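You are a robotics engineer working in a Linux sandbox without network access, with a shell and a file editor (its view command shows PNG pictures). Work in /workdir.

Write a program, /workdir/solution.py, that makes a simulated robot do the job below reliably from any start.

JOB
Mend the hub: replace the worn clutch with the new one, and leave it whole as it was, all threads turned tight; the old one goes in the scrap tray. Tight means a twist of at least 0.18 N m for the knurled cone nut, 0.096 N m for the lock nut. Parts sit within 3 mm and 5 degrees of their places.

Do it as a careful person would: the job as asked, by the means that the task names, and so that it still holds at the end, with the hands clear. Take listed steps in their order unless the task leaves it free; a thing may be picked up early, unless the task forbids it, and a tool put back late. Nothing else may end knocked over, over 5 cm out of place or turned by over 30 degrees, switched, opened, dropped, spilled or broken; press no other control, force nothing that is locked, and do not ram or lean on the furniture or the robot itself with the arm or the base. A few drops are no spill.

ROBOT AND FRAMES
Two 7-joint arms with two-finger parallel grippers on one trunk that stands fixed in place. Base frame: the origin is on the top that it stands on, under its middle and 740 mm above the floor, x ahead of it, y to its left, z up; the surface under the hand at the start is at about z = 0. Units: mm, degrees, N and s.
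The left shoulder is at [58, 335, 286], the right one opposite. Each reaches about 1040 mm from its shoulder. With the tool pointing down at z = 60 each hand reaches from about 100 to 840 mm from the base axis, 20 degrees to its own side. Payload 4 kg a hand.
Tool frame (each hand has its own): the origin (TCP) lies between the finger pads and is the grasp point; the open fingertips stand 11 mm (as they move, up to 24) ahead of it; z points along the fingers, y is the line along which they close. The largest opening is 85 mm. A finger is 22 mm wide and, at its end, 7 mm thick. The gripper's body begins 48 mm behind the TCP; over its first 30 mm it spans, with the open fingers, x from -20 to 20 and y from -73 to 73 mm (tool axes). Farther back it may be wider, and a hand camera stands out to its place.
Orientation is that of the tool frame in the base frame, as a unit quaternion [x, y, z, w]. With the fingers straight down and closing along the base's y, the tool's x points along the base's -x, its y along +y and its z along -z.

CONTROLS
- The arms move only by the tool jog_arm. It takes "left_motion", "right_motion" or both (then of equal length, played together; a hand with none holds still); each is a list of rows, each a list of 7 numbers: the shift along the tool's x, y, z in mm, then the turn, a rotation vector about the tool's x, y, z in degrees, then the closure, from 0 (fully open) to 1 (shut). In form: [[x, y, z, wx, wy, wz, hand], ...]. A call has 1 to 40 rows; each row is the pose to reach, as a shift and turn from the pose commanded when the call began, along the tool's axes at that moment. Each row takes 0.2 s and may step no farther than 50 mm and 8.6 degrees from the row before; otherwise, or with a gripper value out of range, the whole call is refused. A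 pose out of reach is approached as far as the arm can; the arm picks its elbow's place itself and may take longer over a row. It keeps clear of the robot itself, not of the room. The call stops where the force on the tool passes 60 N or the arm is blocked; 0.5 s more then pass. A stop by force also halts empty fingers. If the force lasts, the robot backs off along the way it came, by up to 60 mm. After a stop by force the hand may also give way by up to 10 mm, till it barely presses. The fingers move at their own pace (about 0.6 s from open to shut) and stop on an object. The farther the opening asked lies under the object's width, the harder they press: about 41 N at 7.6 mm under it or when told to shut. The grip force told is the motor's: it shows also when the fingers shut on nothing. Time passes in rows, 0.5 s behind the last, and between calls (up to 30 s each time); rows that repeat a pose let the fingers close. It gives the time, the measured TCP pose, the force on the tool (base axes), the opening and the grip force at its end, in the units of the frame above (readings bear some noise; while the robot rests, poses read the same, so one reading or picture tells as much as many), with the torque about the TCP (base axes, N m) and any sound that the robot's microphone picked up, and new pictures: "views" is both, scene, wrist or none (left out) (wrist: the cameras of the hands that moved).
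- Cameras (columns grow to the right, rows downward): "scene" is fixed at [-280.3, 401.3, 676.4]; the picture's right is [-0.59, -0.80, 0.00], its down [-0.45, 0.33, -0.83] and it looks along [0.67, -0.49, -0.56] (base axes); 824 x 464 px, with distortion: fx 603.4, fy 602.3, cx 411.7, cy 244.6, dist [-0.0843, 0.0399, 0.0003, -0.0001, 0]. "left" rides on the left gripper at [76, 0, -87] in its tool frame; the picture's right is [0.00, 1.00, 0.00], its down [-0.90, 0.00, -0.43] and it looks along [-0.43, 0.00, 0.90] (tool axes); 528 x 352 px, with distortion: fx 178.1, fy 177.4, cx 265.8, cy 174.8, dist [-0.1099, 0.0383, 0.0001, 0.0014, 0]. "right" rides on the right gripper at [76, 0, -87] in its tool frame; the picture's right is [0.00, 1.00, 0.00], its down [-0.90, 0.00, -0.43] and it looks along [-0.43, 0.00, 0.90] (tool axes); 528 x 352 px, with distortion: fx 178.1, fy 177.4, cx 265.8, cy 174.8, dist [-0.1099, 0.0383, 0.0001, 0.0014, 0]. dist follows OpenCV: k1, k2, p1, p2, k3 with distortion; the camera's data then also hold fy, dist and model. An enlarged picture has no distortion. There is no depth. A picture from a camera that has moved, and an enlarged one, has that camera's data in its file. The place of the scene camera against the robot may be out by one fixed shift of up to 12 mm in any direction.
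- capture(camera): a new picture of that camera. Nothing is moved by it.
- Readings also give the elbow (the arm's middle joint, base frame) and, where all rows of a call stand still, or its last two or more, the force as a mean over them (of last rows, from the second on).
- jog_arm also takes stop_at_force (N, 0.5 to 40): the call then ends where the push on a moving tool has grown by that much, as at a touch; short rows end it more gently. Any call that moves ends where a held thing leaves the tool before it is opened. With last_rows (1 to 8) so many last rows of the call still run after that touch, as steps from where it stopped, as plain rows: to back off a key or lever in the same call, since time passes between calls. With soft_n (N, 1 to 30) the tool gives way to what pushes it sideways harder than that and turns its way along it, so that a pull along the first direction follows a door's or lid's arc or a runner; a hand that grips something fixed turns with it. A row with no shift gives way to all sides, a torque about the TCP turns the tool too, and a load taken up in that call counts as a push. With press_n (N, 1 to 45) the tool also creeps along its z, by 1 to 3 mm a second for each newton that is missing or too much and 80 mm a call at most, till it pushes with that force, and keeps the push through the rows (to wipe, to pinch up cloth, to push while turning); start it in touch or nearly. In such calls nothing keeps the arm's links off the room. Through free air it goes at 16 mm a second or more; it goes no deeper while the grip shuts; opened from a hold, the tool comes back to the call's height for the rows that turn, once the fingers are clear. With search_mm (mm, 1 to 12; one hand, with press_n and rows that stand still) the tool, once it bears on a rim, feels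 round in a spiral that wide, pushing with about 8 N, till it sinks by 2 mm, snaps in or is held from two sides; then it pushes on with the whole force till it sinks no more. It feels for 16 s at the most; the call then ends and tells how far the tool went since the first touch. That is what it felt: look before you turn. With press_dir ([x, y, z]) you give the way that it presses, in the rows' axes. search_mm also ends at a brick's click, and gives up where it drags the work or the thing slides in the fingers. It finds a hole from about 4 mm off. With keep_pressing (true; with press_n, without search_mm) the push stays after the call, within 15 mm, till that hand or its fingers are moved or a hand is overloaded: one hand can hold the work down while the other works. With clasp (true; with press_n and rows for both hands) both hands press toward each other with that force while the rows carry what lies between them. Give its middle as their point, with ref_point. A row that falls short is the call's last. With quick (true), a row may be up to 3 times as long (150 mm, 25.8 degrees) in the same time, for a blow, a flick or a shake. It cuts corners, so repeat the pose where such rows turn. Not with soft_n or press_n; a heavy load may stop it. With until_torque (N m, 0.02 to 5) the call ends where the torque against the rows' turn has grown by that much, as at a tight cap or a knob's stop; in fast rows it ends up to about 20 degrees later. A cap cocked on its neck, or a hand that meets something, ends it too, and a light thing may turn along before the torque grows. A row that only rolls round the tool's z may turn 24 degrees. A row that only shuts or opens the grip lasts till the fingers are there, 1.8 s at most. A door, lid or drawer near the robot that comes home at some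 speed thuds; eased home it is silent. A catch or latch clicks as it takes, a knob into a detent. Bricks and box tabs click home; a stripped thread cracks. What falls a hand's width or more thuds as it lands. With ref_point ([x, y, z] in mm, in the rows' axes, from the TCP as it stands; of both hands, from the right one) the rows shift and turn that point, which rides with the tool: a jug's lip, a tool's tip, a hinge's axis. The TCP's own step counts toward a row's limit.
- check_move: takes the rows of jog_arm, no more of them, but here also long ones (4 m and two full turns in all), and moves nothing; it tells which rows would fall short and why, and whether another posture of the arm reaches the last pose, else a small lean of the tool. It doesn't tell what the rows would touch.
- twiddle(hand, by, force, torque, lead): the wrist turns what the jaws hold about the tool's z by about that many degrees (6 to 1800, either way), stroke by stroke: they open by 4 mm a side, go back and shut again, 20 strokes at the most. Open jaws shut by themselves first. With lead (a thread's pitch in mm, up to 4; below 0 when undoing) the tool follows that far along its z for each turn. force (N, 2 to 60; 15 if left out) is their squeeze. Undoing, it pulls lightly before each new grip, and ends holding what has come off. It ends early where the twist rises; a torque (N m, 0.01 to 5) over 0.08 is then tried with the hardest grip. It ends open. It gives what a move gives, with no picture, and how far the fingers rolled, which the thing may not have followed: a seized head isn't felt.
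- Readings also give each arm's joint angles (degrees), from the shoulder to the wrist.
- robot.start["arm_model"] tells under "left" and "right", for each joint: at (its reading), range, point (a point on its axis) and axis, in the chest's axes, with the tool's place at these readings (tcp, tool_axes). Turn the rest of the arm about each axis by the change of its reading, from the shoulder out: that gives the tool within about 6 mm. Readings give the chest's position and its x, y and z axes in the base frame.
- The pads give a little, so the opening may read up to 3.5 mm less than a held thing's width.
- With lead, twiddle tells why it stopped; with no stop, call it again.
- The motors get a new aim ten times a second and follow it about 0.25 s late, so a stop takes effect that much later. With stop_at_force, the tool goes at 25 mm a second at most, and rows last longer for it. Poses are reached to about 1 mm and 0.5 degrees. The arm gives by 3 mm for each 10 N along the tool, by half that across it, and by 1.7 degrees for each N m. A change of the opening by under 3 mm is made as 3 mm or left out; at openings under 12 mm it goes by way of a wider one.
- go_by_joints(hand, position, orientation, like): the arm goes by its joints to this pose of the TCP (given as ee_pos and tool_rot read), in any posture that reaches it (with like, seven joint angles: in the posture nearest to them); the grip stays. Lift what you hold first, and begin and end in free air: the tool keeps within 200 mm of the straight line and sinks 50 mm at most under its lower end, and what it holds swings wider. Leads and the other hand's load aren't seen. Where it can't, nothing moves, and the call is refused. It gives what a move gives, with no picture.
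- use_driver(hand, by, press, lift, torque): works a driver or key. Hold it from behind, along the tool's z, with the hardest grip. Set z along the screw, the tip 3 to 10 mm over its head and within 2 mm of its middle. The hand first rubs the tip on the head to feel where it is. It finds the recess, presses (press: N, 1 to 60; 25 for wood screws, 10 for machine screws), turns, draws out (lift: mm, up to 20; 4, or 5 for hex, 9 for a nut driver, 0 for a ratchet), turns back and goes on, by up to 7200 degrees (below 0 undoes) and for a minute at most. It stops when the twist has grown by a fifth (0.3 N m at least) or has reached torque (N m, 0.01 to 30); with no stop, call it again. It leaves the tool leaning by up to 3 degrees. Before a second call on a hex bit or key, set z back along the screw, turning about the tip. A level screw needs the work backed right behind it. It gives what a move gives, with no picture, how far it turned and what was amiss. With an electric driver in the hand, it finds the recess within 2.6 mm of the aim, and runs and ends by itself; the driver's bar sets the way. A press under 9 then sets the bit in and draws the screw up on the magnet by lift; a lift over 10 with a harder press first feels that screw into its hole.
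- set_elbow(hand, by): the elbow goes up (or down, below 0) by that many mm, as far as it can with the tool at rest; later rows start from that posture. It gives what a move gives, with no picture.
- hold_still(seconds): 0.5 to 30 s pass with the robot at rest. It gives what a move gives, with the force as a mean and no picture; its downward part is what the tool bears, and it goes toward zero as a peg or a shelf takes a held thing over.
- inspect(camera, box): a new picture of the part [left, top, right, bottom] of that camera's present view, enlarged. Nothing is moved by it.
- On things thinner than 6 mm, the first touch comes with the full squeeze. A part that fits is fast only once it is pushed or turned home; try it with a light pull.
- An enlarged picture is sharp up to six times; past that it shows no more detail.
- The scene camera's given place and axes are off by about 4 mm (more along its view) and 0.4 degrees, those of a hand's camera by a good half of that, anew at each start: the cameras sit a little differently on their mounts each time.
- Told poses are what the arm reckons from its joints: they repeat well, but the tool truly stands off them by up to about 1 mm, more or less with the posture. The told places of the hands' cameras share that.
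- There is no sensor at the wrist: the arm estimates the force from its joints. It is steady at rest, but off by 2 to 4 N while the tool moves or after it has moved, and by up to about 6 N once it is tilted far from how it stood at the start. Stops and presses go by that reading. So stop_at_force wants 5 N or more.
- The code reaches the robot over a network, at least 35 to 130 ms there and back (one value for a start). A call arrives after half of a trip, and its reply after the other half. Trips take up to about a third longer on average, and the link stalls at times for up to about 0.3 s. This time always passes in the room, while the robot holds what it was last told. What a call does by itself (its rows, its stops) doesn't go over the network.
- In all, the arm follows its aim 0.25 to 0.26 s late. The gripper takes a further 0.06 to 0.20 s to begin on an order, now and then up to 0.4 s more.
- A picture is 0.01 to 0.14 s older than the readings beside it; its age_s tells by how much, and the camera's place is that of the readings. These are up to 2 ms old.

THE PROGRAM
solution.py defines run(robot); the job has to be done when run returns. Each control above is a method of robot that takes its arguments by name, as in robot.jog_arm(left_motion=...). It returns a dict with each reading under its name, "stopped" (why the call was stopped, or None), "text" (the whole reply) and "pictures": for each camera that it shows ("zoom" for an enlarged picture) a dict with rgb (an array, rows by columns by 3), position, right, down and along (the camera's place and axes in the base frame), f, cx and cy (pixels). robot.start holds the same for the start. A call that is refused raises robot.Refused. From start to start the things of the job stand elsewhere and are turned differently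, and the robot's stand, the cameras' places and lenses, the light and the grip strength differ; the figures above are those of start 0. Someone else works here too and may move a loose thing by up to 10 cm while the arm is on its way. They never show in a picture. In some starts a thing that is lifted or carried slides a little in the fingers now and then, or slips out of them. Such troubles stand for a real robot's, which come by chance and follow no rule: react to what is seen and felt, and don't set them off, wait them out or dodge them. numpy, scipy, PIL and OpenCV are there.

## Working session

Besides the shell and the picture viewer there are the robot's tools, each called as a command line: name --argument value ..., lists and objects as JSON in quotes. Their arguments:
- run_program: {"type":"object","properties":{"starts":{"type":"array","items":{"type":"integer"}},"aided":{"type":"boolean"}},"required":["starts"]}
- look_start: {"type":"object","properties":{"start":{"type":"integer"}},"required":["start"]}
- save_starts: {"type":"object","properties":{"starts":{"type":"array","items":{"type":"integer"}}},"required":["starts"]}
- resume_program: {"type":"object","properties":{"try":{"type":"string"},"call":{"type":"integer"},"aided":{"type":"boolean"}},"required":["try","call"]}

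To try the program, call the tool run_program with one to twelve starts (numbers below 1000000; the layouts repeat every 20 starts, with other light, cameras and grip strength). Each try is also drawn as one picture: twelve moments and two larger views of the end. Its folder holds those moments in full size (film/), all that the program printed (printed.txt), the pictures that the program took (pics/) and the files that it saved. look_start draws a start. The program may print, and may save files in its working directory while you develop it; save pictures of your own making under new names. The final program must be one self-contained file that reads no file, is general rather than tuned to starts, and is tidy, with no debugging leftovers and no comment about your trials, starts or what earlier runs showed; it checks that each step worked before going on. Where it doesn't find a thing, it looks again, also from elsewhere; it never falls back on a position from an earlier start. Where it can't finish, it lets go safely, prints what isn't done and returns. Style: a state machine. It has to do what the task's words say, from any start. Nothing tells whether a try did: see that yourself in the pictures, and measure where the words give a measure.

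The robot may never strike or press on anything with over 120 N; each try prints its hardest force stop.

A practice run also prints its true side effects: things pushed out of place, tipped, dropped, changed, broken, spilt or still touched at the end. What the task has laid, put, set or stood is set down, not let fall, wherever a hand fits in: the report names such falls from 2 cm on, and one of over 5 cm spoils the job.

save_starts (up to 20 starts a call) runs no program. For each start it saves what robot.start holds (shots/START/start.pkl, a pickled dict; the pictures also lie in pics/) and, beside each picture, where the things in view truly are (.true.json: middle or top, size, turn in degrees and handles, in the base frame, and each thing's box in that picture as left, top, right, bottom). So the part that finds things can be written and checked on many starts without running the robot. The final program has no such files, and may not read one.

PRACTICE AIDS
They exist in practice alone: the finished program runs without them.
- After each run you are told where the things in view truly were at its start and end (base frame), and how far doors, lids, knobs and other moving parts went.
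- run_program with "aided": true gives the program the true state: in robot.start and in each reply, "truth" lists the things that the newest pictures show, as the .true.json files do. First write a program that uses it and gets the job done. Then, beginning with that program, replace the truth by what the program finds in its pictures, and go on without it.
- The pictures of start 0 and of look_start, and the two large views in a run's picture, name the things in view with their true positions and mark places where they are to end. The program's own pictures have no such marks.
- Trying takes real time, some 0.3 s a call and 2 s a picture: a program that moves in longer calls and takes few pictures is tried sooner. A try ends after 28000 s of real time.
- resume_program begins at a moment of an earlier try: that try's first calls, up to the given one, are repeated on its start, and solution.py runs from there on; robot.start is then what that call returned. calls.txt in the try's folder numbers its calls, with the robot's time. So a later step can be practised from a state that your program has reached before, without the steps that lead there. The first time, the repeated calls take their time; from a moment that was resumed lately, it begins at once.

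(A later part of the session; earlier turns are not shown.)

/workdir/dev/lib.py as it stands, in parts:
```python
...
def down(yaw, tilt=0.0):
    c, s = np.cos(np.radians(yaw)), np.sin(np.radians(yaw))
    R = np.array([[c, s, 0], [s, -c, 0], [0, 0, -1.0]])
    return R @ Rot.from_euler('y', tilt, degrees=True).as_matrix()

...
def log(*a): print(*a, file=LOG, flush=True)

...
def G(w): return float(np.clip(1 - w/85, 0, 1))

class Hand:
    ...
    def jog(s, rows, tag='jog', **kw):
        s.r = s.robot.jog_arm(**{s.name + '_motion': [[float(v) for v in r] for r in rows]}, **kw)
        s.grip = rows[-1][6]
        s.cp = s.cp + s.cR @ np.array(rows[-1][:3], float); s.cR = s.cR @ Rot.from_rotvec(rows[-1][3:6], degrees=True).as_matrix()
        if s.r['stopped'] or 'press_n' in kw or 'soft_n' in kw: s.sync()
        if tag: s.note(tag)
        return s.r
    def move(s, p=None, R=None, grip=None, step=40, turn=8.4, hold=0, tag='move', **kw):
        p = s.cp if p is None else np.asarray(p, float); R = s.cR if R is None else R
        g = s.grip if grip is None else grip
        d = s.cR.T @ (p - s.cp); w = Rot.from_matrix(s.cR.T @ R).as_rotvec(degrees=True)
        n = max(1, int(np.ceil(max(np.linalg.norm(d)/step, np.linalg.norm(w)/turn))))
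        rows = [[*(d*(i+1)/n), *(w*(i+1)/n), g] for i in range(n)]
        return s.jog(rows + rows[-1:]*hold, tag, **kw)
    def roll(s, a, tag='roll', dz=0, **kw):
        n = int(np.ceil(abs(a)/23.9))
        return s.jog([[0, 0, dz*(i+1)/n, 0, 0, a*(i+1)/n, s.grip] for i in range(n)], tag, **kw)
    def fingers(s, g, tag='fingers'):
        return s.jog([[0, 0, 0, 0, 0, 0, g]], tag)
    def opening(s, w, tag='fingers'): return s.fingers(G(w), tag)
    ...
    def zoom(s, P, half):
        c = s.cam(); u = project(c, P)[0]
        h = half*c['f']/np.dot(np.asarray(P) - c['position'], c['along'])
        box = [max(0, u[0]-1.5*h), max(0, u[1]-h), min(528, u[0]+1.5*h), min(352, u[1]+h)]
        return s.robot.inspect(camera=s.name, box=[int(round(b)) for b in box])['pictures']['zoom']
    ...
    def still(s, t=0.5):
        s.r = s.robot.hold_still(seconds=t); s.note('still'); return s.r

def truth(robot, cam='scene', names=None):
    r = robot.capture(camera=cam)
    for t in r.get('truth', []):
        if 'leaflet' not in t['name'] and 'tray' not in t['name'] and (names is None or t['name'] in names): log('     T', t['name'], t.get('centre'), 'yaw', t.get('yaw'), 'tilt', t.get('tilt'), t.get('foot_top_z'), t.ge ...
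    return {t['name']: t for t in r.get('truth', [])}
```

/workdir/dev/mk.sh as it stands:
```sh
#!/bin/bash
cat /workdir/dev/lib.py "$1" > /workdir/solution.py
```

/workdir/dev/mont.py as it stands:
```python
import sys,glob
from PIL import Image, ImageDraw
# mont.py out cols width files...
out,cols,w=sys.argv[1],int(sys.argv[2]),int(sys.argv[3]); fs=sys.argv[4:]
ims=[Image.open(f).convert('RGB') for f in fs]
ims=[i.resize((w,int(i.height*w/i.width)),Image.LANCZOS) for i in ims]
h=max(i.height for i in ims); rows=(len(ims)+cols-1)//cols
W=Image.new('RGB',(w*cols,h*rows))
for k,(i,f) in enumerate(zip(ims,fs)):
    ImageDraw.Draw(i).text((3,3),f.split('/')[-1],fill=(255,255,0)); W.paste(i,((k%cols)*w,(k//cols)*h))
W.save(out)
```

```bash
cd /workdir; D=$(ls -d runs/* | tail -1); cat $D/log.txt | awk '/^move/ && !/stopped/ {next} {print}' | cut -c1-130; tail -1 $D/calls.txt; python3 dev/mont.py pics/a.png 4 440 $(ls $D/pics/*zoom.png | tail -8)
```

```text
fingers: t=284.0 p=[209.9, 92.7, 92.2] yaw=90.2 F=[-5.0, 1.3, 0.3] Tz=-0.2 w=31.6 g=32.9 q7=17.9  
     T brake sleeve [211.0, 100.0, 159.0] yaw -90.0 tilt 0 [148.0, 171.0] 
     T worn clutch [211.0, 100.0, 183.0] yaw -90.0 tilt 0 [170.0, 195.0] 
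move: t=294.8 p=[430.6, -240.4, 30.0] yaw=90.2 F=[-2.0, -1.1, 0.8] Tz=-0.03 w=31.3 g=32.8 q7=59.6 stopped in row 6 (right hand): t
fingers: t=295.8 p=[430.6, -240.4, 30.0] yaw=90.2 F=[-1.9, -0.7, 0.1] Tz=-0.01 w=49.6 g=0.0 q7=59.6  
     T worn clutch [430.0, -233.0, 16.0] yaw -90.0 tilt 0 [4.0, 28.0] 
fingers: t=304.1 p=[368.1, 99.9, 26.4] yaw=90.2 F=[-2.7, -0.4, 0.1] Tz=-0.12 w=31.6 g=32.8 q7=23.0  
     T clutch [212.0, 100.0, 178.0] yaw 16.0 tilt 1 [165.0, 190.0] 
move: t=312.8 p=[210.0, 92.9, 93.3] yaw=90.2 F=[-4.3, 1.3, 0.0] Tz=-0.19 w=31.6 g=32.7 q7=13.3 stopped in row 21 (right hand): the
fingers: t=314.0 p=[211.1, 92.3, 93.4] yaw=90.2 F=[-3.6, 1.8, 0.0] Tz=-0.28 w=50.0 g=0.0 q7=13.3  
     T clutch [211.0, 100.0, 79.0] yaw 17.0 tilt 0 [67.0, 91.0] 
fingers: t=326.7 p=[258.9, -171.3, 88.1] yaw=179.9 F=[-0.6, 0.5, 0.2] Tz=0.16 w=44.9 g=33.1 q7=107.5  
     T hub shell [211.0, 99.0, 198.0] yaw -90.0 tilt 0 [161.0, 235.0] 
move: t=337.1 p=[209.9, 100.3, 125.3] yaw=179.9 F=[-0.6, -0.2, -0.6] Tz=0.02 w=44.9 g=32.3 q7=79.2 stopped in row 26 (right hand):
     T hub shell [210.0, 99.0, 74.0] yaw -90.0 tilt 0 [37.0, 111.0] 
fingers: t=338.3 p=[211.0, 99.6, 125.3] yaw=179.9 F=[-0.4, -0.4, 0.8] Tz=0.02 w=60.4 g=0.2 q7=79.4  
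     T hub shell [210.0, 99.0, 74.0] yaw -90.0 tilt 0 [37.0, 111.0] 
fingers: t=345.8 p=[179.3, -122.8, 46.8] yaw=-180.0 F=[-0.1, 1.0, 4.1] Tz=0.1 w=34.9 g=32.7 q7=72.8  
     T sprocket driver [211.0, 99.0, 178.0] yaw -90.0 tilt 1 [161.0, 194.0] 
     T sprocket driver [211.0, 100.0, 112.0] yaw -90.0 tilt 0 [96.0, 128.0] 
fingers: t=354.9 p=[209.9, 100.2, 142.7] yaw=179.9 F=[1.2, 0.0, -1.0] Tz=0.11 w=50.3 g=0.0 q7=83.6  
     T sprocket driver [211.0, 99.0, 112.0] yaw -90.0 tilt 0 [96.0, 128.0] 
fingers: t=361.8 p=[251.0, -60.5, 25.6] yaw=179.9 F=[1.3, -0.2, -0.2] Tz=0.18 w=24.8 g=33.1 q7=82.8  
     T knurled cone nut [210.0, 99.0, 168.0] yaw -36.0 tilt 1 [162.0, 174.0] 
move: t=367.8 p=[210.9, 100.6, 159.4] yaw=180.0 F=[0.2, 2.4, 1.8] Tz=0.11 w=24.8 g=33.2 q7=84.8 stopped in row 8 (right hand): the
     T knurled cone nut [210.0, 100.0, 140.0] yaw -36.0 tilt 0 [134.0, 146.0] 
fingers: t=368.9 p=[211.0, 99.6, 159.2] yaw=180.0 F=[0.3, 0.0, 0.5] Tz=0.09 w=34.9 g=0.0 q7=84.9  
     T knurled cone nut [210.0, 100.0, 140.0] yaw -36.0 tilt 0 [134.0, 146.0] 
roll: t=372.1 p=[209.2, 99.1, 159.3] yaw=-59.8 F=[-0.6, -0.1, 0.7] Tz=0.12 w=34.9 g=0.0 q7=170.5  
stroke: t=381.7 p=[210.3, 98.8, 158.1] yaw=-59.9 F=[-1.1, -0.5, 1.0] Tz=0.02 w=34.9 g=0.0 q7=171.0  
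     T knurled cone nut [210.0, 100.0, 139.0] yaw 26.0 tilt 0 [133.0, 145.0] 
stroke: t=391.4 p=[210.0, 98.9, 157.6] yaw=-59.7 F=[-2.0, -1.2, -1.8] Tz=0.12 w=33.7 g=0.0 q7=170.8  
     T knurled cone nut [210.0, 100.0, 138.0] yaw 91.0 tilt 0 [132.0, 144.0] 
stroke: t=401.0 p=[210.3, 98.5, 156.7] yaw=-60.2 F=[0.3, -1.2, -1.7] Tz=0.05 w=34.0 g=0.1 q7=170.0  
     T knurled cone nut [210.0, 100.0, 138.0] yaw 148.0 tilt 0 [132.0, 144.0] 
stroke: t=410.5 p=[209.8, 99.8, 156.7] yaw=-60.1 F=[-0.6, 0.3, -0.2] Tz=0.07 w=34.0 g=0.1 q7=171.4  
     T knurled cone nut [210.0, 100.0, 137.0] yaw -143.0 tilt 0 [131.0, 143.0] 
stroke: t=420.6 p=[210.2, 99.6, 155.4] yaw=-60.1 F=[-0.1, -0.1, 0.6] Tz=0.04 w=34.3 g=0.1 q7=171.0  
     T knurled cone nut [210.0, 100.0, 136.0] yaw -81.0 tilt 0 [130.0, 142.0] 
stroke: t=430.4 p=[209.8, 99.0, 154.9] yaw=-60.0 F=[-1.9, -1.0, -0.1] Tz=0.0 w=34.0 g=0.0 q7=169.9  
     T knurled cone nut [210.0, 100.0, 135.0] yaw -19.0 tilt 0 [129.0, 141.0] 
185 430.4 s capture
```

View /workdir/pics/a.png

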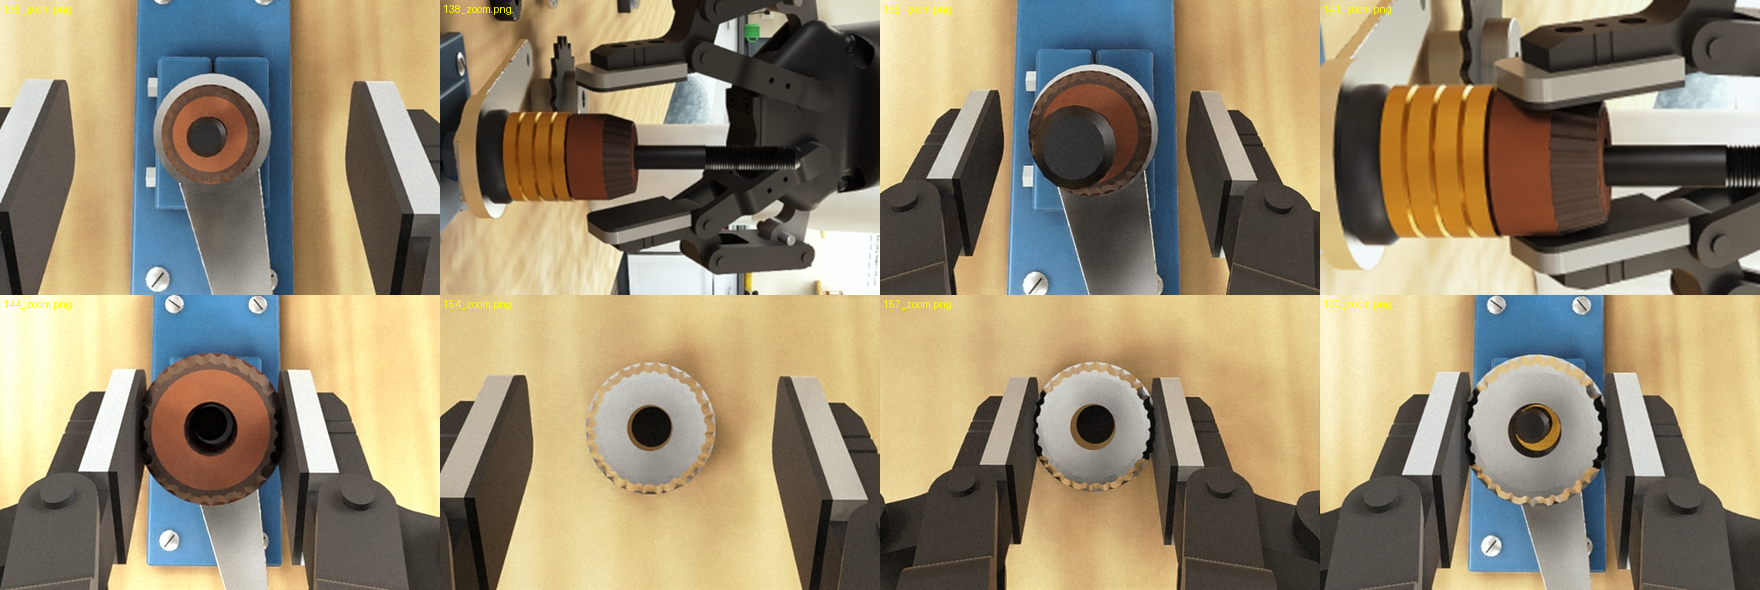

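```bash
cd /workdir
cat > dev/e7.py <<'EOF'
def run(robot):
    R = Hand(robot, 'right'); H = np.array([210, 100.0])
    R.move([*H, 153.5], down(-60), hold=1)
    R.fingers(1)
    R.roll(280, dz=0.6); R.still(); truth(robot, 'left', ['knurled cone nut'])
    for k in range(40):
        R.jog([[0,0,0,0,0,5,1]]*3, 'step')
        if k % 4 == 3: truth(robot, 'left', ['knurled cone nut'])
        if k == 15 : 
            R.opening(35); R.roll(-120); R.fingers(1)
        if 'crack' in R.r['text']: print('crack'); break
EOF
dev/mk.sh dev/e7.py
```

```text
(no output)
```

resume_program --try "008_start6" --call 185 --aided true

```text
start 6: the program ran to its end; ended at 494 s after 58 calls; force stops 0; side effects: hub cone nut is still touched; picture: runs/009_start6/film.png
truly, at the start (base frame, mm): clutch middle [368.0, 107.0, 12.0], turned 12.0 degrees; hub shell middle [210.0, 100.0, 74.0], turned -90.0 degrees; sprocket driver middle [210.0, 100.0, 112.0], turned -90.0 degrees; knurled cone nut middle [210.0, 100.0, 134.0], turned -90.0 degrees; lock nut middle [210.0, 100.0, 145.0], turned -90.0 degrees; scrap tray top [430.0, -234.0, 4.0], turned -61.0 degrees; hub leaflet middle [547.0, 157.0, 133.0], turned -86.0 degrees; scrap tray middle [430.0, -234.0, 14.0], turned -61.0 degrees
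truly, at the end (base frame, mm): hub shell middle [210.0, 99.0, 74.0], turned -90.0 degrees; sprocket driver middle [210.0, 99.0, 112.0], turned -90.0 degrees; knurled cone nut middle [210.0, 100.0, 134.0], turned -40.0 degrees; lock nut middle [300.0, -61.0, 5.0], turned 150.0 degrees; scrap tray top [430.0, -234.0, 4.0], turned -61.0 degrees; hub leaflet middle [547.0, 157.0, 133.0], turned -86.0 degrees; scrap tray middle [430.0, -234.0, 14.0], turned -61.0 degrees
```

```bash
cd /workdir; D=$(ls -d runs/* | tail -1); cat $D/log.txt | sed 's/ p=\[[^]]*\]//; s/ q7=[-0-9.]*//' | cut -c1-130
```

```text
move: t=431.4 yaw=-60.1 F=[-1.3, -0.9, 1.0] Tz=-0.04 w=34.0 g=0.1  
fingers: t=432.4 yaw=-60.0 F=[-3.5, -1.9, 1.5] Tz=0.02 w=25.2 g=33.2  
roll: t=436.7 yaw=19.7 F=[-2.4, 2.1, -1.3] Tz=0.13 w=24.8 g=32.9  
still: t=437.8 yaw=19.7 F=[-2.6, 2.4, -1.4] Tz=0.14 w=24.8 g=32.8  
     T knurled cone nut [210.0, 100.0, 134.0] yaw 58.0 tilt 0 [128.0, 140.0] 
step: t=439.0 yaw=14.6 F=[-1.8, 1.7, 0.1] Tz=0.06 w=24.8 g=32.7  
step: t=440.2 yaw=9.8 F=[-1.9, 1.3, 0.5] Tz=0.14 w=24.8 g=32.9  
step: t=441.4 yaw=5.0 F=[-2.4, 1.6, 0.3] Tz=0.22 w=24.8 g=32.9  
step: t=442.6 yaw=-0.1 F=[-2.7, 0.6, -0.2] Tz=0.17 w=24.8 g=32.8  
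     T knurled cone nut [210.0, 100.0, 134.0] yaw 38.0 tilt 0 [128.0, 140.0] 
step: t=443.8 yaw=-5.0 F=[-2.4, 0.9, 0.9] Tz=0.05 w=24.8 g=33.1  
step: t=445.8 yaw=-10.1 F=[-0.5, -1.0, -0.1] Tz=-0.06 w=24.8 g=32.5  
step: t=447.7 yaw=-14.8 F=[0.0, -0.7, -0.7] Tz=0.06 w=24.8 g=33.0  
step: t=448.9 yaw=-20.1 F=[1.1, -0.9, -2.8] Tz=0.03 w=24.8 g=33.5  
     T knurled cone nut [210.0, 100.0, 134.0] yaw 17.0 tilt 0 [128.0, 140.0] 
step: t=450.4 yaw=-25.1 F=[0.2, -1.3, -3.6] Tz=0.11 w=24.8 g=33.2  
step: t=451.5 yaw=-29.9 F=[-0.6, -0.7, -2.6] Tz=0.14 w=24.8 g=33.4  
step: t=452.7 yaw=-34.9 F=[-0.3, -0.3, -3.6] Tz=0.11 w=24.8 g=32.5  
step: t=453.9 yaw=-40.1 F=[-0.4, -0.8, -2.5] Tz=0.09 w=24.8 g=33.0  
     T knurled cone nut [210.0, 100.0, 134.0] yaw -3.0 tilt 0 [128.0, 140.0] 
step: t=455.2 yaw=-44.9 F=[-0.4, -0.4, -2.8] Tz=0.1 w=24.8 g=33.0  
step: t=456.3 yaw=-49.9 F=[0.0, -0.9, -2.5] Tz=0.12 w=24.8 g=32.6  
step: t=457.5 yaw=-54.8 F=[-3.6, -0.3, -4.8] Tz=0.17 w=24.8 g=32.8  
step: t=458.7 yaw=-59.8 F=[-5.0, 0.1, -4.3] Tz=0.09 w=24.8 g=32.9  
     T knurled cone nut [210.0, 100.0, 134.0] yaw -23.0 tilt 0 [128.0, 140.0] 
fingers: t=461.4 yaw=-60.0 F=[-0.5, 0.1, -1.5] Tz=0.25 w=34.9 g=0.1  
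roll: t=463.4 yaw=60.3 F=[1.0, -0.2, -0.4] Tz=0.04 w=34.9 g=0.1  
fingers: t=464.6 yaw=60.2 F=[-2.0, 0.8, -0.3] Tz=0.12 w=25.7 g=33.0  
step: t=465.7 yaw=55.1 F=[-2.0, 0.1, 1.6] Tz=0.02 w=25.7 g=32.6  
step: t=466.9 yaw=50.1 F=[-2.8, 0.5, 1.5] Tz=0.19 w=25.2 g=32.5  
step: t=468.1 yaw=45.1 F=[-5.0, -0.7, 1.2] Tz=0.13 w=24.8 g=32.9  
step: t=469.3 yaw=40.3 F=[-4.8, -0.6, 0.5] Tz=0.22 w=24.8 g=32.7  
     T knurled cone nut [210.0, 100.0, 134.0] yaw -32.0 tilt 0 [128.0, 140.0] 
step: t=470.6 yaw=35.5 F=[-4.2, 1.2, -0.8] Tz=0.19 w=24.8 g=32.3  
step: t=471.7 yaw=30.7 F=[-4.6, 2.1, -0.4] Tz=0.49 w=25.2 g=32.6  
step: t=472.9 yaw=25.7 F=[-1.8, 2.1, 0.5] Tz=0.38 w=25.7 g=33.2  
step: t=474.1 yaw=20.3 F=[-2.5, 3.8, 1.0] Tz=0.45 w=25.7 g=32.6  
     T knurled cone nut [210.0, 100.0, 134.0] yaw -40.0 tilt 0 [128.0, 140.0] 
step: t=475.4 yaw=15.4 F=[-1.8, 2.6, 0.9] Tz=0.41 w=26.0 g=33.2  
step: t=476.5 yaw=10.3 F=[-2.7, 3.9, 1.0] Tz=0.36 w=26.0 g=33.2  
step: t=477.7 yaw=5.0 F=[-2.0, 3.7, 0.8] Tz=0.23 w=25.7 g=32.9  
step: t=479.0 yaw=-0.0 F=[-1.0, 4.6, 0.7] Tz=0.13 w=25.2 g=33.2  
     T knurled cone nut [210.0, 100.0, 134.0] yaw -40.0 tilt 0 [128.0, 140.0] 
step: t=480.2 yaw=-4.7 F=[-0.6, 2.8, 0.0] Tz=0.36 w=24.8 g=33.1  
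step: t=481.4 yaw=-9.5 F=[-0.4, 4.0, -0.3] Tz=0.52 w=25.2 g=32.7  
step: t=482.6 yaw=-14.4 F=[-2.1, 3.7, 0.2] Tz=0.54 w=25.7 g=33.5  
step: t=483.8 yaw=-19.6 F=[0.6, 1.0, 0.3] Tz=0.27 w=26.0 g=33.0  
     T knurled cone nut [210.0, 100.0, 134.0] yaw -40.0 tilt 0 [128.0, 140.0] 
step: t=485.0 yaw=-24.7 F=[-1.5, 1.1, -0.1] Tz=0.25 w=26.0 g=32.7  
step: t=486.2 yaw=-30.1 F=[0.8, -0.6, -1.2] Tz=0.21 w=25.7 g=33.1  
step: t=487.4 yaw=-35.2 F=[-0.7, 1.7, -0.5] Tz=0.09 w=25.2 g=32.9  
step: t=488.6 yaw=-39.9 F=[0.3, -0.8, 0.0] Tz=0.34 w=24.8 g=32.4  
     T knurled cone nut [210.0, 100.0, 134.0] yaw -40.0 tilt 0 [128.0, 140.0] 
step: t=489.9 yaw=-44.4 F=[0.7, -0.1, -0.3] Tz=0.35 w=25.2 g=33.1  
step: t=491.0 yaw=-49.4 F=[0.1, -0.9, 0.0] Tz=0.37 w=25.7 g=32.8  
step: t=492.3 yaw=-54.7 F=[-1.3, -0.2, 0.6] Tz=0.37 w=26.0 g=32.7  
step: t=493.4 yaw=-59.7 F=[-0.3, -0.3, -0.8] Tz=0.33 w=26.0 g=32.8  
     T knurled cone nut [210.0, 100.0, 134.0] yaw -40.0 tilt 0 [128.0, 140.0] 
```

```bash
cd /workdir
cat > dev/e8.py <<'EOF'
def run(robot):
    L = Hand(robot, 'left'); R = Hand(robot, 'right')
    t = {t['name']: t for t in robot.start['truth']}; H = np.array(t['lock nut']['centre'][:2])
    L.move([400, 450, 420]); R.move([*H, 300], down(180), grip=G(30)); R.move([*H, 165], step=25, hold=1)
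    R.fingers(1)
    for k in range(6):
        R.jog([[0,0,0,0,0,-4,1]]*3, 'step'); truth(robot, 'right', ['lock nut'])
    R.roll(-36); R.opening(30); R.roll(60); R.fingers(1); truth(robot, 'right', ['lock nut'])
    R.roll(36)
    for k in range(24):
        R.jog([[0,0,0,0,0,4,1]]*3, 'step'); truth(robot, 'right', ['lock nut'])
    R.opening(30); R.move([*H, 200])
EOF
dev/mk.sh dev/e8.py
```

```text
(no output)
```

run_program --starts '[0,3]' --aided true

```text
start 0: the program ran to its end; ended at 56 s after 72 calls; force stops 0; side effects: none; picture: runs/010_start0/film.png
truly, at the start (base frame, mm): clutch middle [261.0, -106.0, 12.0], turned -33.0 degrees; hub shell middle [210.0, 100.0, 74.0], turned -90.0 degrees; sprocket driver middle [210.0, 100.0, 112.0], turned -90.0 degrees; knurled cone nut middle [210.0, 100.0, 134.0], turned -90.0 degrees; lock nut middle [210.0, 100.0, 145.0], turned -90.0 degrees; scrap tray top [451.0, -271.0, 4.0], turned -110.0 degrees; hub leaflet middle [453.0, 120.0, 133.0], turned -77.0 degrees; scrap tray middle [451.0, -271.0, 14.0], turned -110.0 degrees
truly, at the end (base frame, mm): clutch middle [261.0, -106.0, 12.0], turned -33.0 degrees; hub shell middle [210.0, 100.0, 74.0], turned -90.0 degrees; sprocket driver middle [210.0, 100.0, 112.0], turned -90.0 degrees; knurled cone nut middle [210.0, 100.0, 134.0], turned -90.0 degrees; lock nut middle [210.0, 100.0, 145.0], turned -90.0 degrees; scrap tray top [451.0, -271.0, 4.0], turned -110.0 degrees; hub leaflet middle [453.0, 120.0, 133.0], turned -77.0 degrees

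start 3: the program ran to its end; ended at 56 s after 72 calls; force stops 0; side effects: none; picture: runs/010_start3/film.png
truly, at the start (base frame, mm): clutch middle [342.0, 27.0, 12.0], turned -126.0 degrees; hub shell middle [210.0, 100.0, 74.0], turned -90.0 degrees; sprocket driver middle [210.0, 100.0, 112.0], turned -90.0 degrees; knurled cone nut middle [210.0, 100.0, 134.0], turned -90.0 degrees; lock nut middle [210.0, 100.0, 145.0], turned -90.0 degrees; scrap tray top [317.0, -136.0, 4.0], turned -105.0 degrees; scrap tray middle [317.0, -136.0, 14.0], turned -105.0 degrees; hub leaflet middle [518.0, 206.0, 133.0], turned -79.0 degrees
truly, at the end (base frame, mm): clutch middle [342.0, 27.0, 12.0], turned -126.0 degrees; hub shell middle [210.0, 100.0, 74.0], turned -90.0 degrees; sprocket driver middle [210.0, 100.0, 112.0], turned -90.0 degrees; knurled cone nut middle [210.0, 100.0, 134.0], turned -90.0 degrees; lock nut middle [210.0, 100.0, 145.0], turned -90.0 degrees; scrap tray top [317.0, -136.0, 4.0], turned -105.0 degrees; scrap tray middle [317.0, -136.0, 14.0], turned -105.0 degrees; hub leaflet middle [518.0, 206.0, 133.0], turned -79.0 degrees
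```

```bash
cd /workdir; for D in $(ls -d runs/* | tail -2); do cat $D/log.txt | sed 's/ p=\[[^]]*\]//; s/ q7=[-0-9.]*//; s/ F=\[[^]]*\]//; s/ t=[0-9.]*//' | awk '/T lock/ {printf " -> nut %s\n", $8; next} {printf "%s", $0} !/^step/ {printf "\n"}' | cut -c1-130; done
```

```text
move: yaw=179.9 Tz=0.1 w=85.1 g=0.0  
move: yaw=179.9 Tz=-0.04 w=30.0 g=0.1  
move: yaw=179.9 Tz=-0.13 w=30.0 g=0.1  
fingers: yaw=179.9 Tz=-0.14 w=18.9 g=40.0  
step: yaw=-176.3 Tz=-0.36 w=18.9 g=40.9   -> nut -86.0
step: yaw=-172.3 Tz=-0.22 w=18.9 g=40.6   -> nut -82.0
step: yaw=-168.3 Tz=-0.21 w=18.9 g=41.1   -> nut -78.0
step: yaw=-164.1 Tz=-0.29 w=18.9 g=41.4   -> nut -74.0
step: yaw=-160.2 Tz=-0.23 w=18.9 g=40.5   -> nut -70.0
step: yaw=-156.3 Tz=-0.14 w=18.9 g=41.1   -> nut -66.0
roll: yaw=-120.2 Tz=-0.02 w=18.9 g=40.8  
fingers: yaw=-120.2 Tz=-0.03 w=30.0 g=0.1  
roll: yaw=179.8 Tz=-0.09 w=30.0 g=0.2  
fingers: yaw=-179.8 Tz=-0.06 w=18.9 g=40.6  
 -> nut -30.0
roll: yaw=144.1 Tz=-0.04 w=18.9 g=41.0  
step: yaw=140.3 Tz=-0.03 w=18.9 g=40.9   -> nut -70.0
step: yaw=136.1 Tz=-0.03 w=18.9 g=40.3   -> nut -74.0
step: yaw=132.5 Tz=0.01 w=18.9 g=39.9   -> nut -78.0
step: yaw=128.4 Tz=-0.04 w=18.9 g=40.8   -> nut -82.0
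step: yaw=124.3 Tz=-0.04 w=18.9 g=41.0   -> nut -86.0
step: yaw=120.3 Tz=0.04 w=18.9 g=40.9   -> nut -90.0
step: yaw=117.1 Tz=0.5 w=19.6 g=40.6   -> nut -90.0
step: yaw=113.0 Tz=0.32 w=20.0 g=40.9   -> nut -90.0
step: yaw=108.7 Tz=0.29 w=20.7 g=41.0   -> nut -90.0
step: yaw=104.5 Tz=0.29 w=21.1 g=40.8   -> nut -90.0
step: yaw=100.6 Tz=0.24 w=21.5 g=41.4   -> nut -90.0
step: yaw=96.5 Tz=0.11 w=21.5 g=40.8   -> nut -90.0
step: yaw=92.4 Tz=0.16 w=21.8 g=40.9   -> nut -90.0
step: yaw=88.3 Tz=0.04 w=21.8 g=41.2   -> nut -90.0
step: yaw=84.2 Tz=0.09 w=21.5 g=40.6   -> nut -90.0
step: yaw=80.3 Tz=0.09 w=21.5 g=40.6   -> nut -90.0
step: yaw=76.2 Tz=-0.07 w=21.1 g=40.5   -> nut -90.0
step: yaw=71.9 Tz=-0.17 w=20.7 g=40.4   -> nut -90.0
step: yaw=68.0 Tz=-0.13 w=20.4 g=40.6   -> nut -90.0
step: yaw=64.1 Tz=-0.01 w=19.2 g=40.6   -> nut -87.0
step: yaw=60.3 Tz=0.14 w=18.9 g=40.5   -> nut -90.0
step: yaw=57.1 Tz=0.61 w=19.6 g=41.0   -> nut -90.0
step: yaw=53.1 Tz=0.49 w=20.0 g=41.0   -> nut -90.0
step: yaw=48.8 Tz=0.45 w=20.7 g=41.2   -> nut -90.0
fingers: yaw=48.2 Tz=0.06 w=30.3 g=0.1  
move: yaw=48.2 Tz=-0.08 w=30.3 g=0.0  
move: yaw=180.0 Tz=0.01 w=85.2 g=0.0  
move: yaw=179.9 Tz=-0.11 w=30.4 g=0.0  
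move: yaw=179.9 Tz=0.0 w=30.4 g=0.1  
fingers: yaw=179.9 Tz=0.02 w=18.8 g=43.8  
step: yaw=-176.2 Tz=-0.25 w=18.8 g=44.0   -> nut -86.0
step: yaw=-172.2 Tz=-0.39 w=18.8 g=43.2   -> nut -82.0
step: yaw=-168.1 Tz=-0.16 w=18.8 g=43.7   -> nut -78.0
step: yaw=-164.0 Tz=-0.24 w=18.8 g=43.8   -> nut -74.0
step: yaw=-160.1 Tz=-0.23 w=18.8 g=43.6   -> nut -70.0
step: yaw=-156.2 Tz=-0.23 w=18.8 g=44.0   -> nut -66.0
roll: yaw=-120.0 Tz=-0.07 w=18.8 g=43.8  
fingers: yaw=-120.0 Tz=-0.09 w=30.0 g=0.0  
roll: yaw=179.8 Tz=-0.2 w=30.0 g=0.0  
fingers: yaw=-180.0 Tz=-0.25 w=18.8 g=43.5  
 -> nut -30.0
roll: yaw=143.7 Tz=-0.16 w=18.8 g=44.0  
step: yaw=140.0 Tz=-0.05 w=18.8 g=44.0   -> nut -70.0
step: yaw=136.1 Tz=-0.09 w=18.8 g=44.0   -> nut -74.0
step: yaw=132.4 Tz=-0.02 w=18.8 g=43.9   -> nut -78.0
step: yaw=128.0 Tz=0.08 w=18.8 g=43.5   -> nut -82.0
step: yaw=124.3 Tz=0.04 w=19.2 g=43.6   -> nut -85.0
step: yaw=120.4 Tz=-0.12 w=19.2 g=44.1   -> nut -89.0
step: yaw=117.1 Tz=0.3 w=19.6 g=43.3   -> nut -90.0
step: yaw=113.1 Tz=0.48 w=20.0 g=43.5   -> nut -90.0
step: yaw=108.8 Tz=0.47 w=20.8 g=44.0   -> nut -90.0
step: yaw=105.0 Tz=0.33 w=21.2 g=43.5   -> nut -90.0
step: yaw=100.7 Tz=0.2 w=21.6 g=44.0   -> nut -90.0
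step: yaw=96.6 Tz=0.09 w=21.6 g=43.4   -> nut -90.0
step: yaw=92.3 Tz=0.08 w=22.0 g=43.7   -> nut -90.0
step: yaw=88.4 Tz=0.05 w=22.0 g=43.3   -> nut -90.0
step: yaw=84.2 Tz=-0.23 w=21.6 g=44.2   -> nut -90.0
step: yaw=79.9 Tz=-0.09 w=21.6 g=44.0   -> nut -90.0
step: yaw=76.2 Tz=-0.15 w=21.2 g=43.5   -> nut -90.0
step: yaw=71.6 Tz=-0.28 w=20.8 g=43.5   -> nut -90.0
step: yaw=68.0 Tz=-0.29 w=20.4 g=43.8   -> nut -90.0
step: yaw=64.3 Tz=0.05 w=19.2 g=43.6   -> nut -86.0
step: yaw=60.5 Tz=-0.08 w=18.8 g=44.1   -> nut -89.0
step: yaw=57.4 Tz=0.51 w=19.2 g=44.3   -> nut -90.0
step: yaw=53.1 Tz=0.5 w=20.0 g=43.6   -> nut -90.0
step: yaw=48.9 Tz=0.28 w=20.8 g=43.9   -> nut -90.0
fingers: yaw=47.9 Tz=-0.09 w=30.4 g=0.0  
move: yaw=47.8 Tz=-0.27 w=30.4 g=0.0  
```

```bash
cd /workdir
cat > dev/e9.py <<'EOF'
def run(robot):
    L = Hand(robot, 'left'); R = Hand(robot, 'right')
    t = {t['name']: t for t in robot.start['truth']}; H = np.array(t['lock nut']['centre'][:2])
    shots = []
    def shot(cam):
        r = robot.capture(camera=cam); shots.append((cam, r))
    L.move([*L.cp[:2], 450]); L.move([330, 250, 450], down(180, 15), hold=1); shot('left')
    L.move([330, 520, 480], down(-150), hold=1); shot('left')
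    R.move([*R.cp[:2], 450])
    for p, Rr in (([330, -330, 430], down(160, 10)), ([330, -100, 430], down(180, 10)), ([330, 130, 430], down(180, 10)), ([220, 30, 400], down(90, 25))):
        R.move(p, Rr, hold=1); shot('right')
    shot('scene')
    R.move([*H, 300], down(90), hold=1); shot('right')
    R.move([*H, 190], down(90), hold=2, grip=G(45))
    for a in (0, 90, -180):
        if a: R.roll(a); R.jog([[0,0,0,0,0,0,R.grip]]*2)
        shot('right'); z = R.zoom([*H, 140], 36); shots.append(('zoom', dict(R.r, pictures={'zoom': z})))
    for rows in ([[0,0,0,0,0,500,0]], [[0,0,-50,0,0,0,0],[900,0,0,0,0,0,0]], [[0,0,-50,0,0,0,0]], [[*(R.cR.T @ (np.array([0,0,200]) - R.cp)),0,0,0,0]]):
        r = robot.check_move(right_motion=rows); log({k: v for k, v in r.items() if k != 'truth'})
    pickle.dump(shots, open('shots.pkl', 'wb'))
EOF
dev/mk.sh dev/e9.py
```

```text
(no output)
```

run_program --starts '[4,7,13,15,17,19,12,5]' --aided true

```text
start 4: the program crashed; ended at 29 s after 29 calls; force stops 0; side effects: none; picture: runs/011_start4/film.png
truly, at the start (base frame, mm): clutch middle [3.0, 120.0, 12.0], turned 82.0 degrees; hub shell middle [110.0, 100.0, 74.0], turned -90.0 degrees; sprocket driver middle [110.0, 100.0, 112.0], turned -90.0 degrees; knurled cone nut middle [110.0, 100.0, 134.0], turned -90.0 degrees; lock nut middle [110.0, 100.0, 145.0], turned -90.0 degrees; scrap tray top [243.0, -248.0, 4.0], turned -93.0 degrees; hub leaflet middle [407.0, 98.0, 133.0], turned -90.0 degrees; game leaflet middle [676.0, 0.0, 133.0], turned 90.0 degrees
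truly, at the end (base frame, mm): clutch middle [3.0, 120.0, 12.0], turned 82.0 degrees; hub shell middle [110.0, 100.0, 74.0], turned -90.0 degrees; sprocket driver middle [110.0, 100.0, 112.0], turned -90.0 degrees; knurled cone nut middle [110.0, 100.0, 134.0], turned -90.0 degrees; lock nut middle [110.0, 100.0, 145.0], turned -90.0 degrees; scrap tray top [243.0, -248.0, 4.0], turned -93.0 degrees; hub leaflet middle [407.0, 98.0, 133.0], turned -90.0 degrees; scrap tray middle [243.0, -248.0, 14.0], turned -93.0 degrees
Traceback (most recent call last):
  File "solution.py", line 103, in run
    r = robot.check_move(right_motion=rows); log({k: v for k, v in r.items() if k != 'truth'})
Refused: 500 is not a number from -400 to 400

start 7: the program crashed; ended at 26 s after 29 calls; force stops 0; side effects: none; picture: runs/011_start7/film.png
truly, at the start (base frame, mm): clutch middle [425.0, 210.0, 12.0], turned -174.0 degrees; hub shell middle [450.0, 90.0, 74.0], turned -180.0 degrees; sprocket driver middle [450.0, 90.0, 112.0], turned -180.0 degrees; knurled cone nut middle [450.0, 90.0, 134.0], turned -180.0 degrees; lock nut middle [450.0, 90.0, 145.0], turned -180.0 degrees; scrap tray top [100.0, -127.0, 4.0], turned 172.0 degrees; hub leaflet middle [533.0, -178.0, 133.0], turned 173.0 degrees
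truly, at the end (base frame, mm): clutch middle [425.0, 210.0, 12.0], turned -174.0 degrees; hub shell middle [450.0, 90.0, 74.0], turned -180.0 degrees; sprocket driver middle [450.0, 90.0, 112.0], turned -180.0 degrees; knurled cone nut middle [450.0, 90.0, 134.0], turned -180.0 degrees; lock nut middle [450.0, 90.0, 145.0], turned -180.0 degrees; scrap tray top [100.0, -127.0, 4.0], turned 172.0 degrees; hub leaflet middle [533.0, -178.0, 133.0], turned 173.0 degrees; scrap tray middle [100.0, -127.0, 14.0], turned 172.0 degrees
Traceback (most recent call last):
  File "solution.py", line 103, in run
    r = robot.check_move(right_motion=rows); log({k: v for k, v in r.items() if k != 'truth'})
Refused: 500 is not a number from -400 to 400

start 13: the program crashed; ended at 27 s after 29 calls; force stops 0; side effects: none; picture: runs/011_start13/film.png
truly, at the start (base frame, mm): clutch middle [160.0, 36.0, 12.0], turned -157.0 degrees; hub shell middle [450.0, 90.0, 74.0], turned 180.0 degrees; sprocket driver middle [450.0, 90.0, 112.0], turned 180.0 degrees; knurled cone nut middle [450.0, 90.0, 134.0], turned 180.0 degrees; lock nut middle [450.0, 90.0, 145.0], turned 180.0 degrees; scrap tray top [295.0, 216.0, 4.0], turned -15.0 degrees; scrap tray middle [295.0, 216.0, 14.0], turned -15.0 degrees; hub leaflet middle [543.0, -152.0, 133.0], turned -171.0 degrees
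truly, at the end (base frame, mm): clutch middle [160.0, 36.0, 12.0], turned -157.0 degrees; hub shell middle [450.0, 90.0, 74.0], turned 180.0 degrees; sprocket driver middle [450.0, 90.0, 112.0], turned 180.0 degrees; knurled cone nut middle [450.0, 90.0, 134.0], turned 180.0 degrees; lock nut middle [450.0, 90.0, 145.0], turned 180.0 degrees; scrap tray top [295.0, 216.0, 4.0], turned -15.0 degrees; hub leaflet middle [543.0, -152.0, 133.0], turned -171.0 degrees; scrap tray middle [295.0, 216.0, 14.0], turned -15.0 degrees
Traceback (most recent call last):
  File "solution.py", line 103, in run
    r = robot.check_move(right_motion=rows); log({k: v for k, v in r.items() if k != 'truth'})
Refused: 500 is not a number from -400 to 400

start 15: the program crashed; ended at 28 s after 29 calls; force stops 0; side effects: none; picture: runs/011_start15/film.png
truly, at the start (base frame, mm): clutch middle [235.0, -133.0, 12.0], turned 54.0 degrees; hub shell middle [210.0, 0.0, 74.0], turned -90.0 degrees; sprocket driver middle [210.0, 0.0, 112.0], turned -90.0 degrees; knurled cone nut middle [210.0, 0.0, 134.0], turned -90.0 degrees; lock nut middle [210.0, 0.0, 145.0], turned -90.0 degrees; scrap tray top [387.0, -244.0, 4.0], turned -63.0 degrees; hub leaflet middle [415.0, 75.0, 133.0], turned -99.0 degrees; scrap tray middle [387.0, -244.0, 14.0], turned -63.0 degrees
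truly, at the end (base frame, mm): clutch middle [235.0, -133.0, 12.0], turned 54.0 degrees; hub shell middle [210.0, 0.0, 74.0], turned -90.0 degrees; sprocket driver middle [210.0, 0.0, 112.0], turned -90.0 degrees; knurled cone nut middle [210.0, 0.0, 134.0], turned -90.0 degrees; lock nut middle [210.0, 0.0, 145.0], turned -90.0 degrees; scrap tray top [387.0, -244.0, 4.0], turned -63.0 degrees; hub leaflet middle [415.0, 75.0, 133.0], turned -99.0 degrees; scrap tray middle [387.0, -244.0, 14.0], turned -63.0 degrees
Traceback (most recent call last):
  File "solution.py", line 103, in run
    r = robot.check_move(right_motion=rows); log({k: v for k, v in r.items() if k != 'truth'})
Refused: 500 is not a number from -400 to 400

start 17: the program crashed; ended at 28 s after 29 calls; force stops 0; side effects: none; picture: runs/011_start17/film.png
truly, at the start (base frame, mm): clutch middle [90.0, -49.0, 12.0], turned 13.0 degrees; hub shell middle [160.0, 100.0, 74.0], turned -90.0 degrees; sprocket driver middle [160.0, 100.0, 112.0], turned -90.0 degrees; knurled cone nut middle [160.0, 100.0, 134.0], turned -90.0 degrees; lock nut middle [160.0, 100.0, 145.0], turned -90.0 degrees; scrap tray top [290.0, -284.0, 4.0], turned -83.0 degrees; hub leaflet middle [439.0, 225.0, 133.0], turned -89.0 degrees; scrap tray middle [290.0, -284.0, 14.0], turned -83.0 degrees
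truly, at the end (base frame, mm): clutch middle [90.0, -49.0, 12.0], turned 13.0 degrees; hub shell middle [160.0, 100.0, 74.0], turned -90.0 degrees; sprocket driver middle [160.0, 100.0, 112.0], turned -90.0 degrees; knurled cone nut middle [160.0, 100.0, 134.0], turned -90.0 degrees; lock nut middle [160.0, 100.0, 145.0], turned -90.0 degrees; scrap tray top [290.0, -284.0, 4.0], turned -83.0 degrees; hub leaflet middle [439.0, 225.0, 133.0], turned -89.0 degrees; scrap tray middle [290.0, -284.0, 14.0], turned -83.0 degrees
Traceback (most recent call last):
  File "solution.py", line 103, in run
    r = robot.check_move(right_motion=rows); log({k: v for k, v in r.items() if k != 'truth'})
Refused: 500 is not a number from -400 to 400

start 19: the program crashed; ended at 28 s after 29 calls; force stops 0; side effects: none; picture: runs/011_start19/film.png
truly, at the start (base frame, mm): clutch middle [275.0, 36.0, 12.0], turned -159.0 degrees; hub shell middle [160.0, 150.0, 74.0], turned -90.0 degrees; sprocket driver middle [160.0, 150.0, 112.0], turned -90.0 degrees; knurled cone nut middle [160.0, 150.0, 134.0], turned -90.0 degrees; lock nut middle [160.0, 150.0, 145.0], turned -90.0 degrees; scrap tray top [242.0, -174.0, 4.0], turned -80.0 degrees; hub leaflet middle [426.0, 311.0, 133.0], turned -74.0 degrees; scrap tray middle [242.0, -174.0, 14.0], turned -80.0 degrees
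truly, at the end (base frame, mm): clutch middle [275.0, 36.0, 12.0], turned -159.0 degrees; hub shell middle [160.0, 150.0, 74.0], turned -90.0 degrees; sprocket driver middle [160.0, 150.0, 112.0], turned -90.0 degrees; knurled cone nut middle [160.0, 150.0, 134.0], turned -90.0 degrees; lock nut middle [160.0, 150.0, 145.0], turned -90.0 degrees; scrap tray top [242.0, -174.0, 4.0], turned -80.0 degrees; hub leaflet middle [426.0, 311.0, 133.0], turned -74.0 degrees; scrap tray middle [242.0, -174.0, 14.0], turned -80.0 degrees
Traceback (most recent call last):
  File "solution.py", line 103, in run
    r = robot.check_move(right_motion=rows); log({k: v for k, v in r.items() if k != 'truth'})
Refused: 500 is not a number from -400 to 400

start 12: the program crashed; ended at 29 s after 29 calls; force stops 0; side effects: none; picture: runs/011_start12/film.png
truly, at the start (base frame, mm): clutch middle [299.0, 56.0, 12.0], turned 139.0 degrees; hub shell middle [210.0, 50.0, 74.0], turned -90.0 degrees; sprocket driver middle [210.0, 50.0, 112.0], turned -90.0 degrees; knurled cone nut middle [210.0, 50.0, 134.0], turned -90.0 degrees; lock nut middle [210.0, 50.0, 145.0], turned -90.0 degrees; scrap tray top [322.0, -371.0, 4.0], turned -54.0 degrees; hub leaflet middle [490.0, 29.0, 133.0], turned -104.0 degrees; scrap tray middle [322.0, -371.0, 14.0], turned -54.0 degrees
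truly, at the end (base frame, mm): clutch middle [299.0, 56.0, 12.0], turned 139.0 degrees; hub shell middle [210.0, 50.0, 74.0], turned -90.0 degrees; sprocket driver middle [210.0, 50.0, 112.0], turned -90.0 degrees; knurled cone nut middle [210.0, 50.0, 134.0], turned -90.0 degrees; lock nut middle [210.0, 50.0, 145.0], turned -90.0 degrees; scrap tray top [322.0, -371.0, 4.0], turned -54.0 degrees; hub leaflet middle [490.0, 29.0, 133.0], turned -104.0 degrees
Traceback (most recent call last):
  File "solution.py", line 103, in run
    r = robot.check_move(right_motion=rows); log({k: v for k, v in r.items() if k != 'truth'})
Refused: 500 is not a number from -400 to 400

start 5: the program crashed; ended at 28 s after 29 calls; force stops 0; side effects: none; picture: runs/011_start5/film.png
truly, at the start (base frame, mm): clutch middle [99.0, -25.0, 12.0], turned -141.0 degrees; hub shell middle [210.0, 50.0, 74.0], turned -90.0 degrees; sprocket driver middle [210.0, 50.0, 112.0], turned -90.0 degrees; knurled cone nut middle [210.0, 50.0, 134.0], turned -90.0 degrees; lock nut middle [210.0, 50.0, 145.0], turned -90.0 degrees; scrap tray top [214.0, -164.0, 4.0], turned 119.0 degrees; hub leaflet middle [467.0, 143.0, 133.0], turned -84.0 degrees; scrap tray middle [214.0, -164.0, 14.0], turned 119.0 degrees
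truly, at the end (base frame, mm): clutch middle [99.0, -25.0, 12.0], turned -141.0 degrees; hub shell middle [210.0, 50.0, 74.0], turned -90.0 degrees; sprocket driver middle [210.0, 50.0, 112.0], turned -90.0 degrees; knurled cone nut middle [210.0, 50.0, 134.0], turned -90.0 degrees; lock nut middle [210.0, 50.0, 145.0], turned -90.0 degrees; scrap tray top [214.0, -164.0, 4.0], turned 119.0 degrees; scrap tray middle [214.0, -164.0, 14.0], turned 119.0 degrees; hub leaflet middle [467.0, 143.0, 133.0], turned -84.0 degrees
Traceback (most recent call last):
  File "solution.py", line 103, in run
    r = robot.check_move(right_motion=rows); log({k: v for k, v in r.items() if k != 'truth'})
Refused: 500 is not a number from -400 to 400
```

```bash
cd /workdir; ls runs/011_start4; cut -c1-700 runs/011_start4/log.txt; grep -h 'stopped in\|short' runs/011*/log.txt | grep -v '^{' | cut -c1-400
```

```text
calls.txt
film
film.png
log.txt
pics
printed.txt
solution.py
move: t=1.0 p=[309.7, 212.7, 450.2] yaw=180.0 F=[-1.6, -0.2, -0.4] Tz=0.01 w=85.0 g=0.2 q7=152.3  
move: t=2.2 p=[329.7, 250.0, 450.2] yaw=179.9 F=[1.0, -0.3, 1.7] Tz=0.04 w=85.0 g=0.1 q7=170.9  
move: t=7.1 p=[329.6, 519.8, 480.2] yaw=-150.1 F=[0.6, -0.1, 0.8] Tz=-0.07 w=85.0 g=0.2 q7=175.5  
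move: t=8.0 p=[454.6, -66.6, 449.6] yaw=180.0 F=[-1.8, -1.1, 0.7] Tz=-0.06 w=85.0 g=0.0 q7=142.4  
move: t=10.6 p=[329.4, -330.3, 431.1] yaw=159.9 F=[-0.6, -0.9, 2.9] Tz=-0.08 w=85.0 g=0.0 q7=162.8  
move: t=12.7 p=[330.2, -99.4, 430.2] yaw=180.0 F=[-0.1, -2.2, 1.0] Tz=0.01 w=85.0 g=0.0 q7=139.2  
move: t=14.8 p=[329.3, 121.4, 428.2] yaw=179.9 F=[-1.9, -2.0, 1.7] Tz=-0.07 w=85.0 g=0.0 q7=117.9  
move: t=17.9 p=[219.8, 20.7, 398.0] yaw=89.8 F=[-0.9, -0.1, -0.2] Tz=-0.01 w=85.0 g=0.1 q7=42.2  
move: t=20.0 p=[109.4, 91.7, 298.2] yaw=90.1 F=[-2.7, -2.1, -0.6] Tz=0.06 w=85.0 g=0.0 q7=-0.7  
move: t=21.7 p=[109.7, 91.7, 188.6] yaw=90.1 F=[0.0, -0.5, 0.1] Tz=-0.03 w=45.1 g=0.1 q7=-4.1  
roll: t=23.6 p=[109.7, 91.7, 188.9] yaw=-0.2 F=[-1.0, 0.8, 1.1] Tz=0.0 w=45.1 g=0.0 q7=-59.6  
jog: t=24.6 p=[109.9, 91.7, 188.5] yaw=0.1 F=[-1.3, -0.2, 1.3] Tz=-0.02 w=45.1 g=0.1 q7=-59.4  
roll: t=27.8 p=[110.0, 92.6, 188.5] yaw=179.8 F=[-1.0, 0.7, 1.7] Tz=0.04 w=45.1 g=0.1 q7=44.5  
jog: t=28.8 p=[109.5, 92.3, 188.5] yaw=179.7 F=[-0.3, -0.1, 1.7] Tz=0.02 w=45.1 g=0.1 q7=44.4  
```

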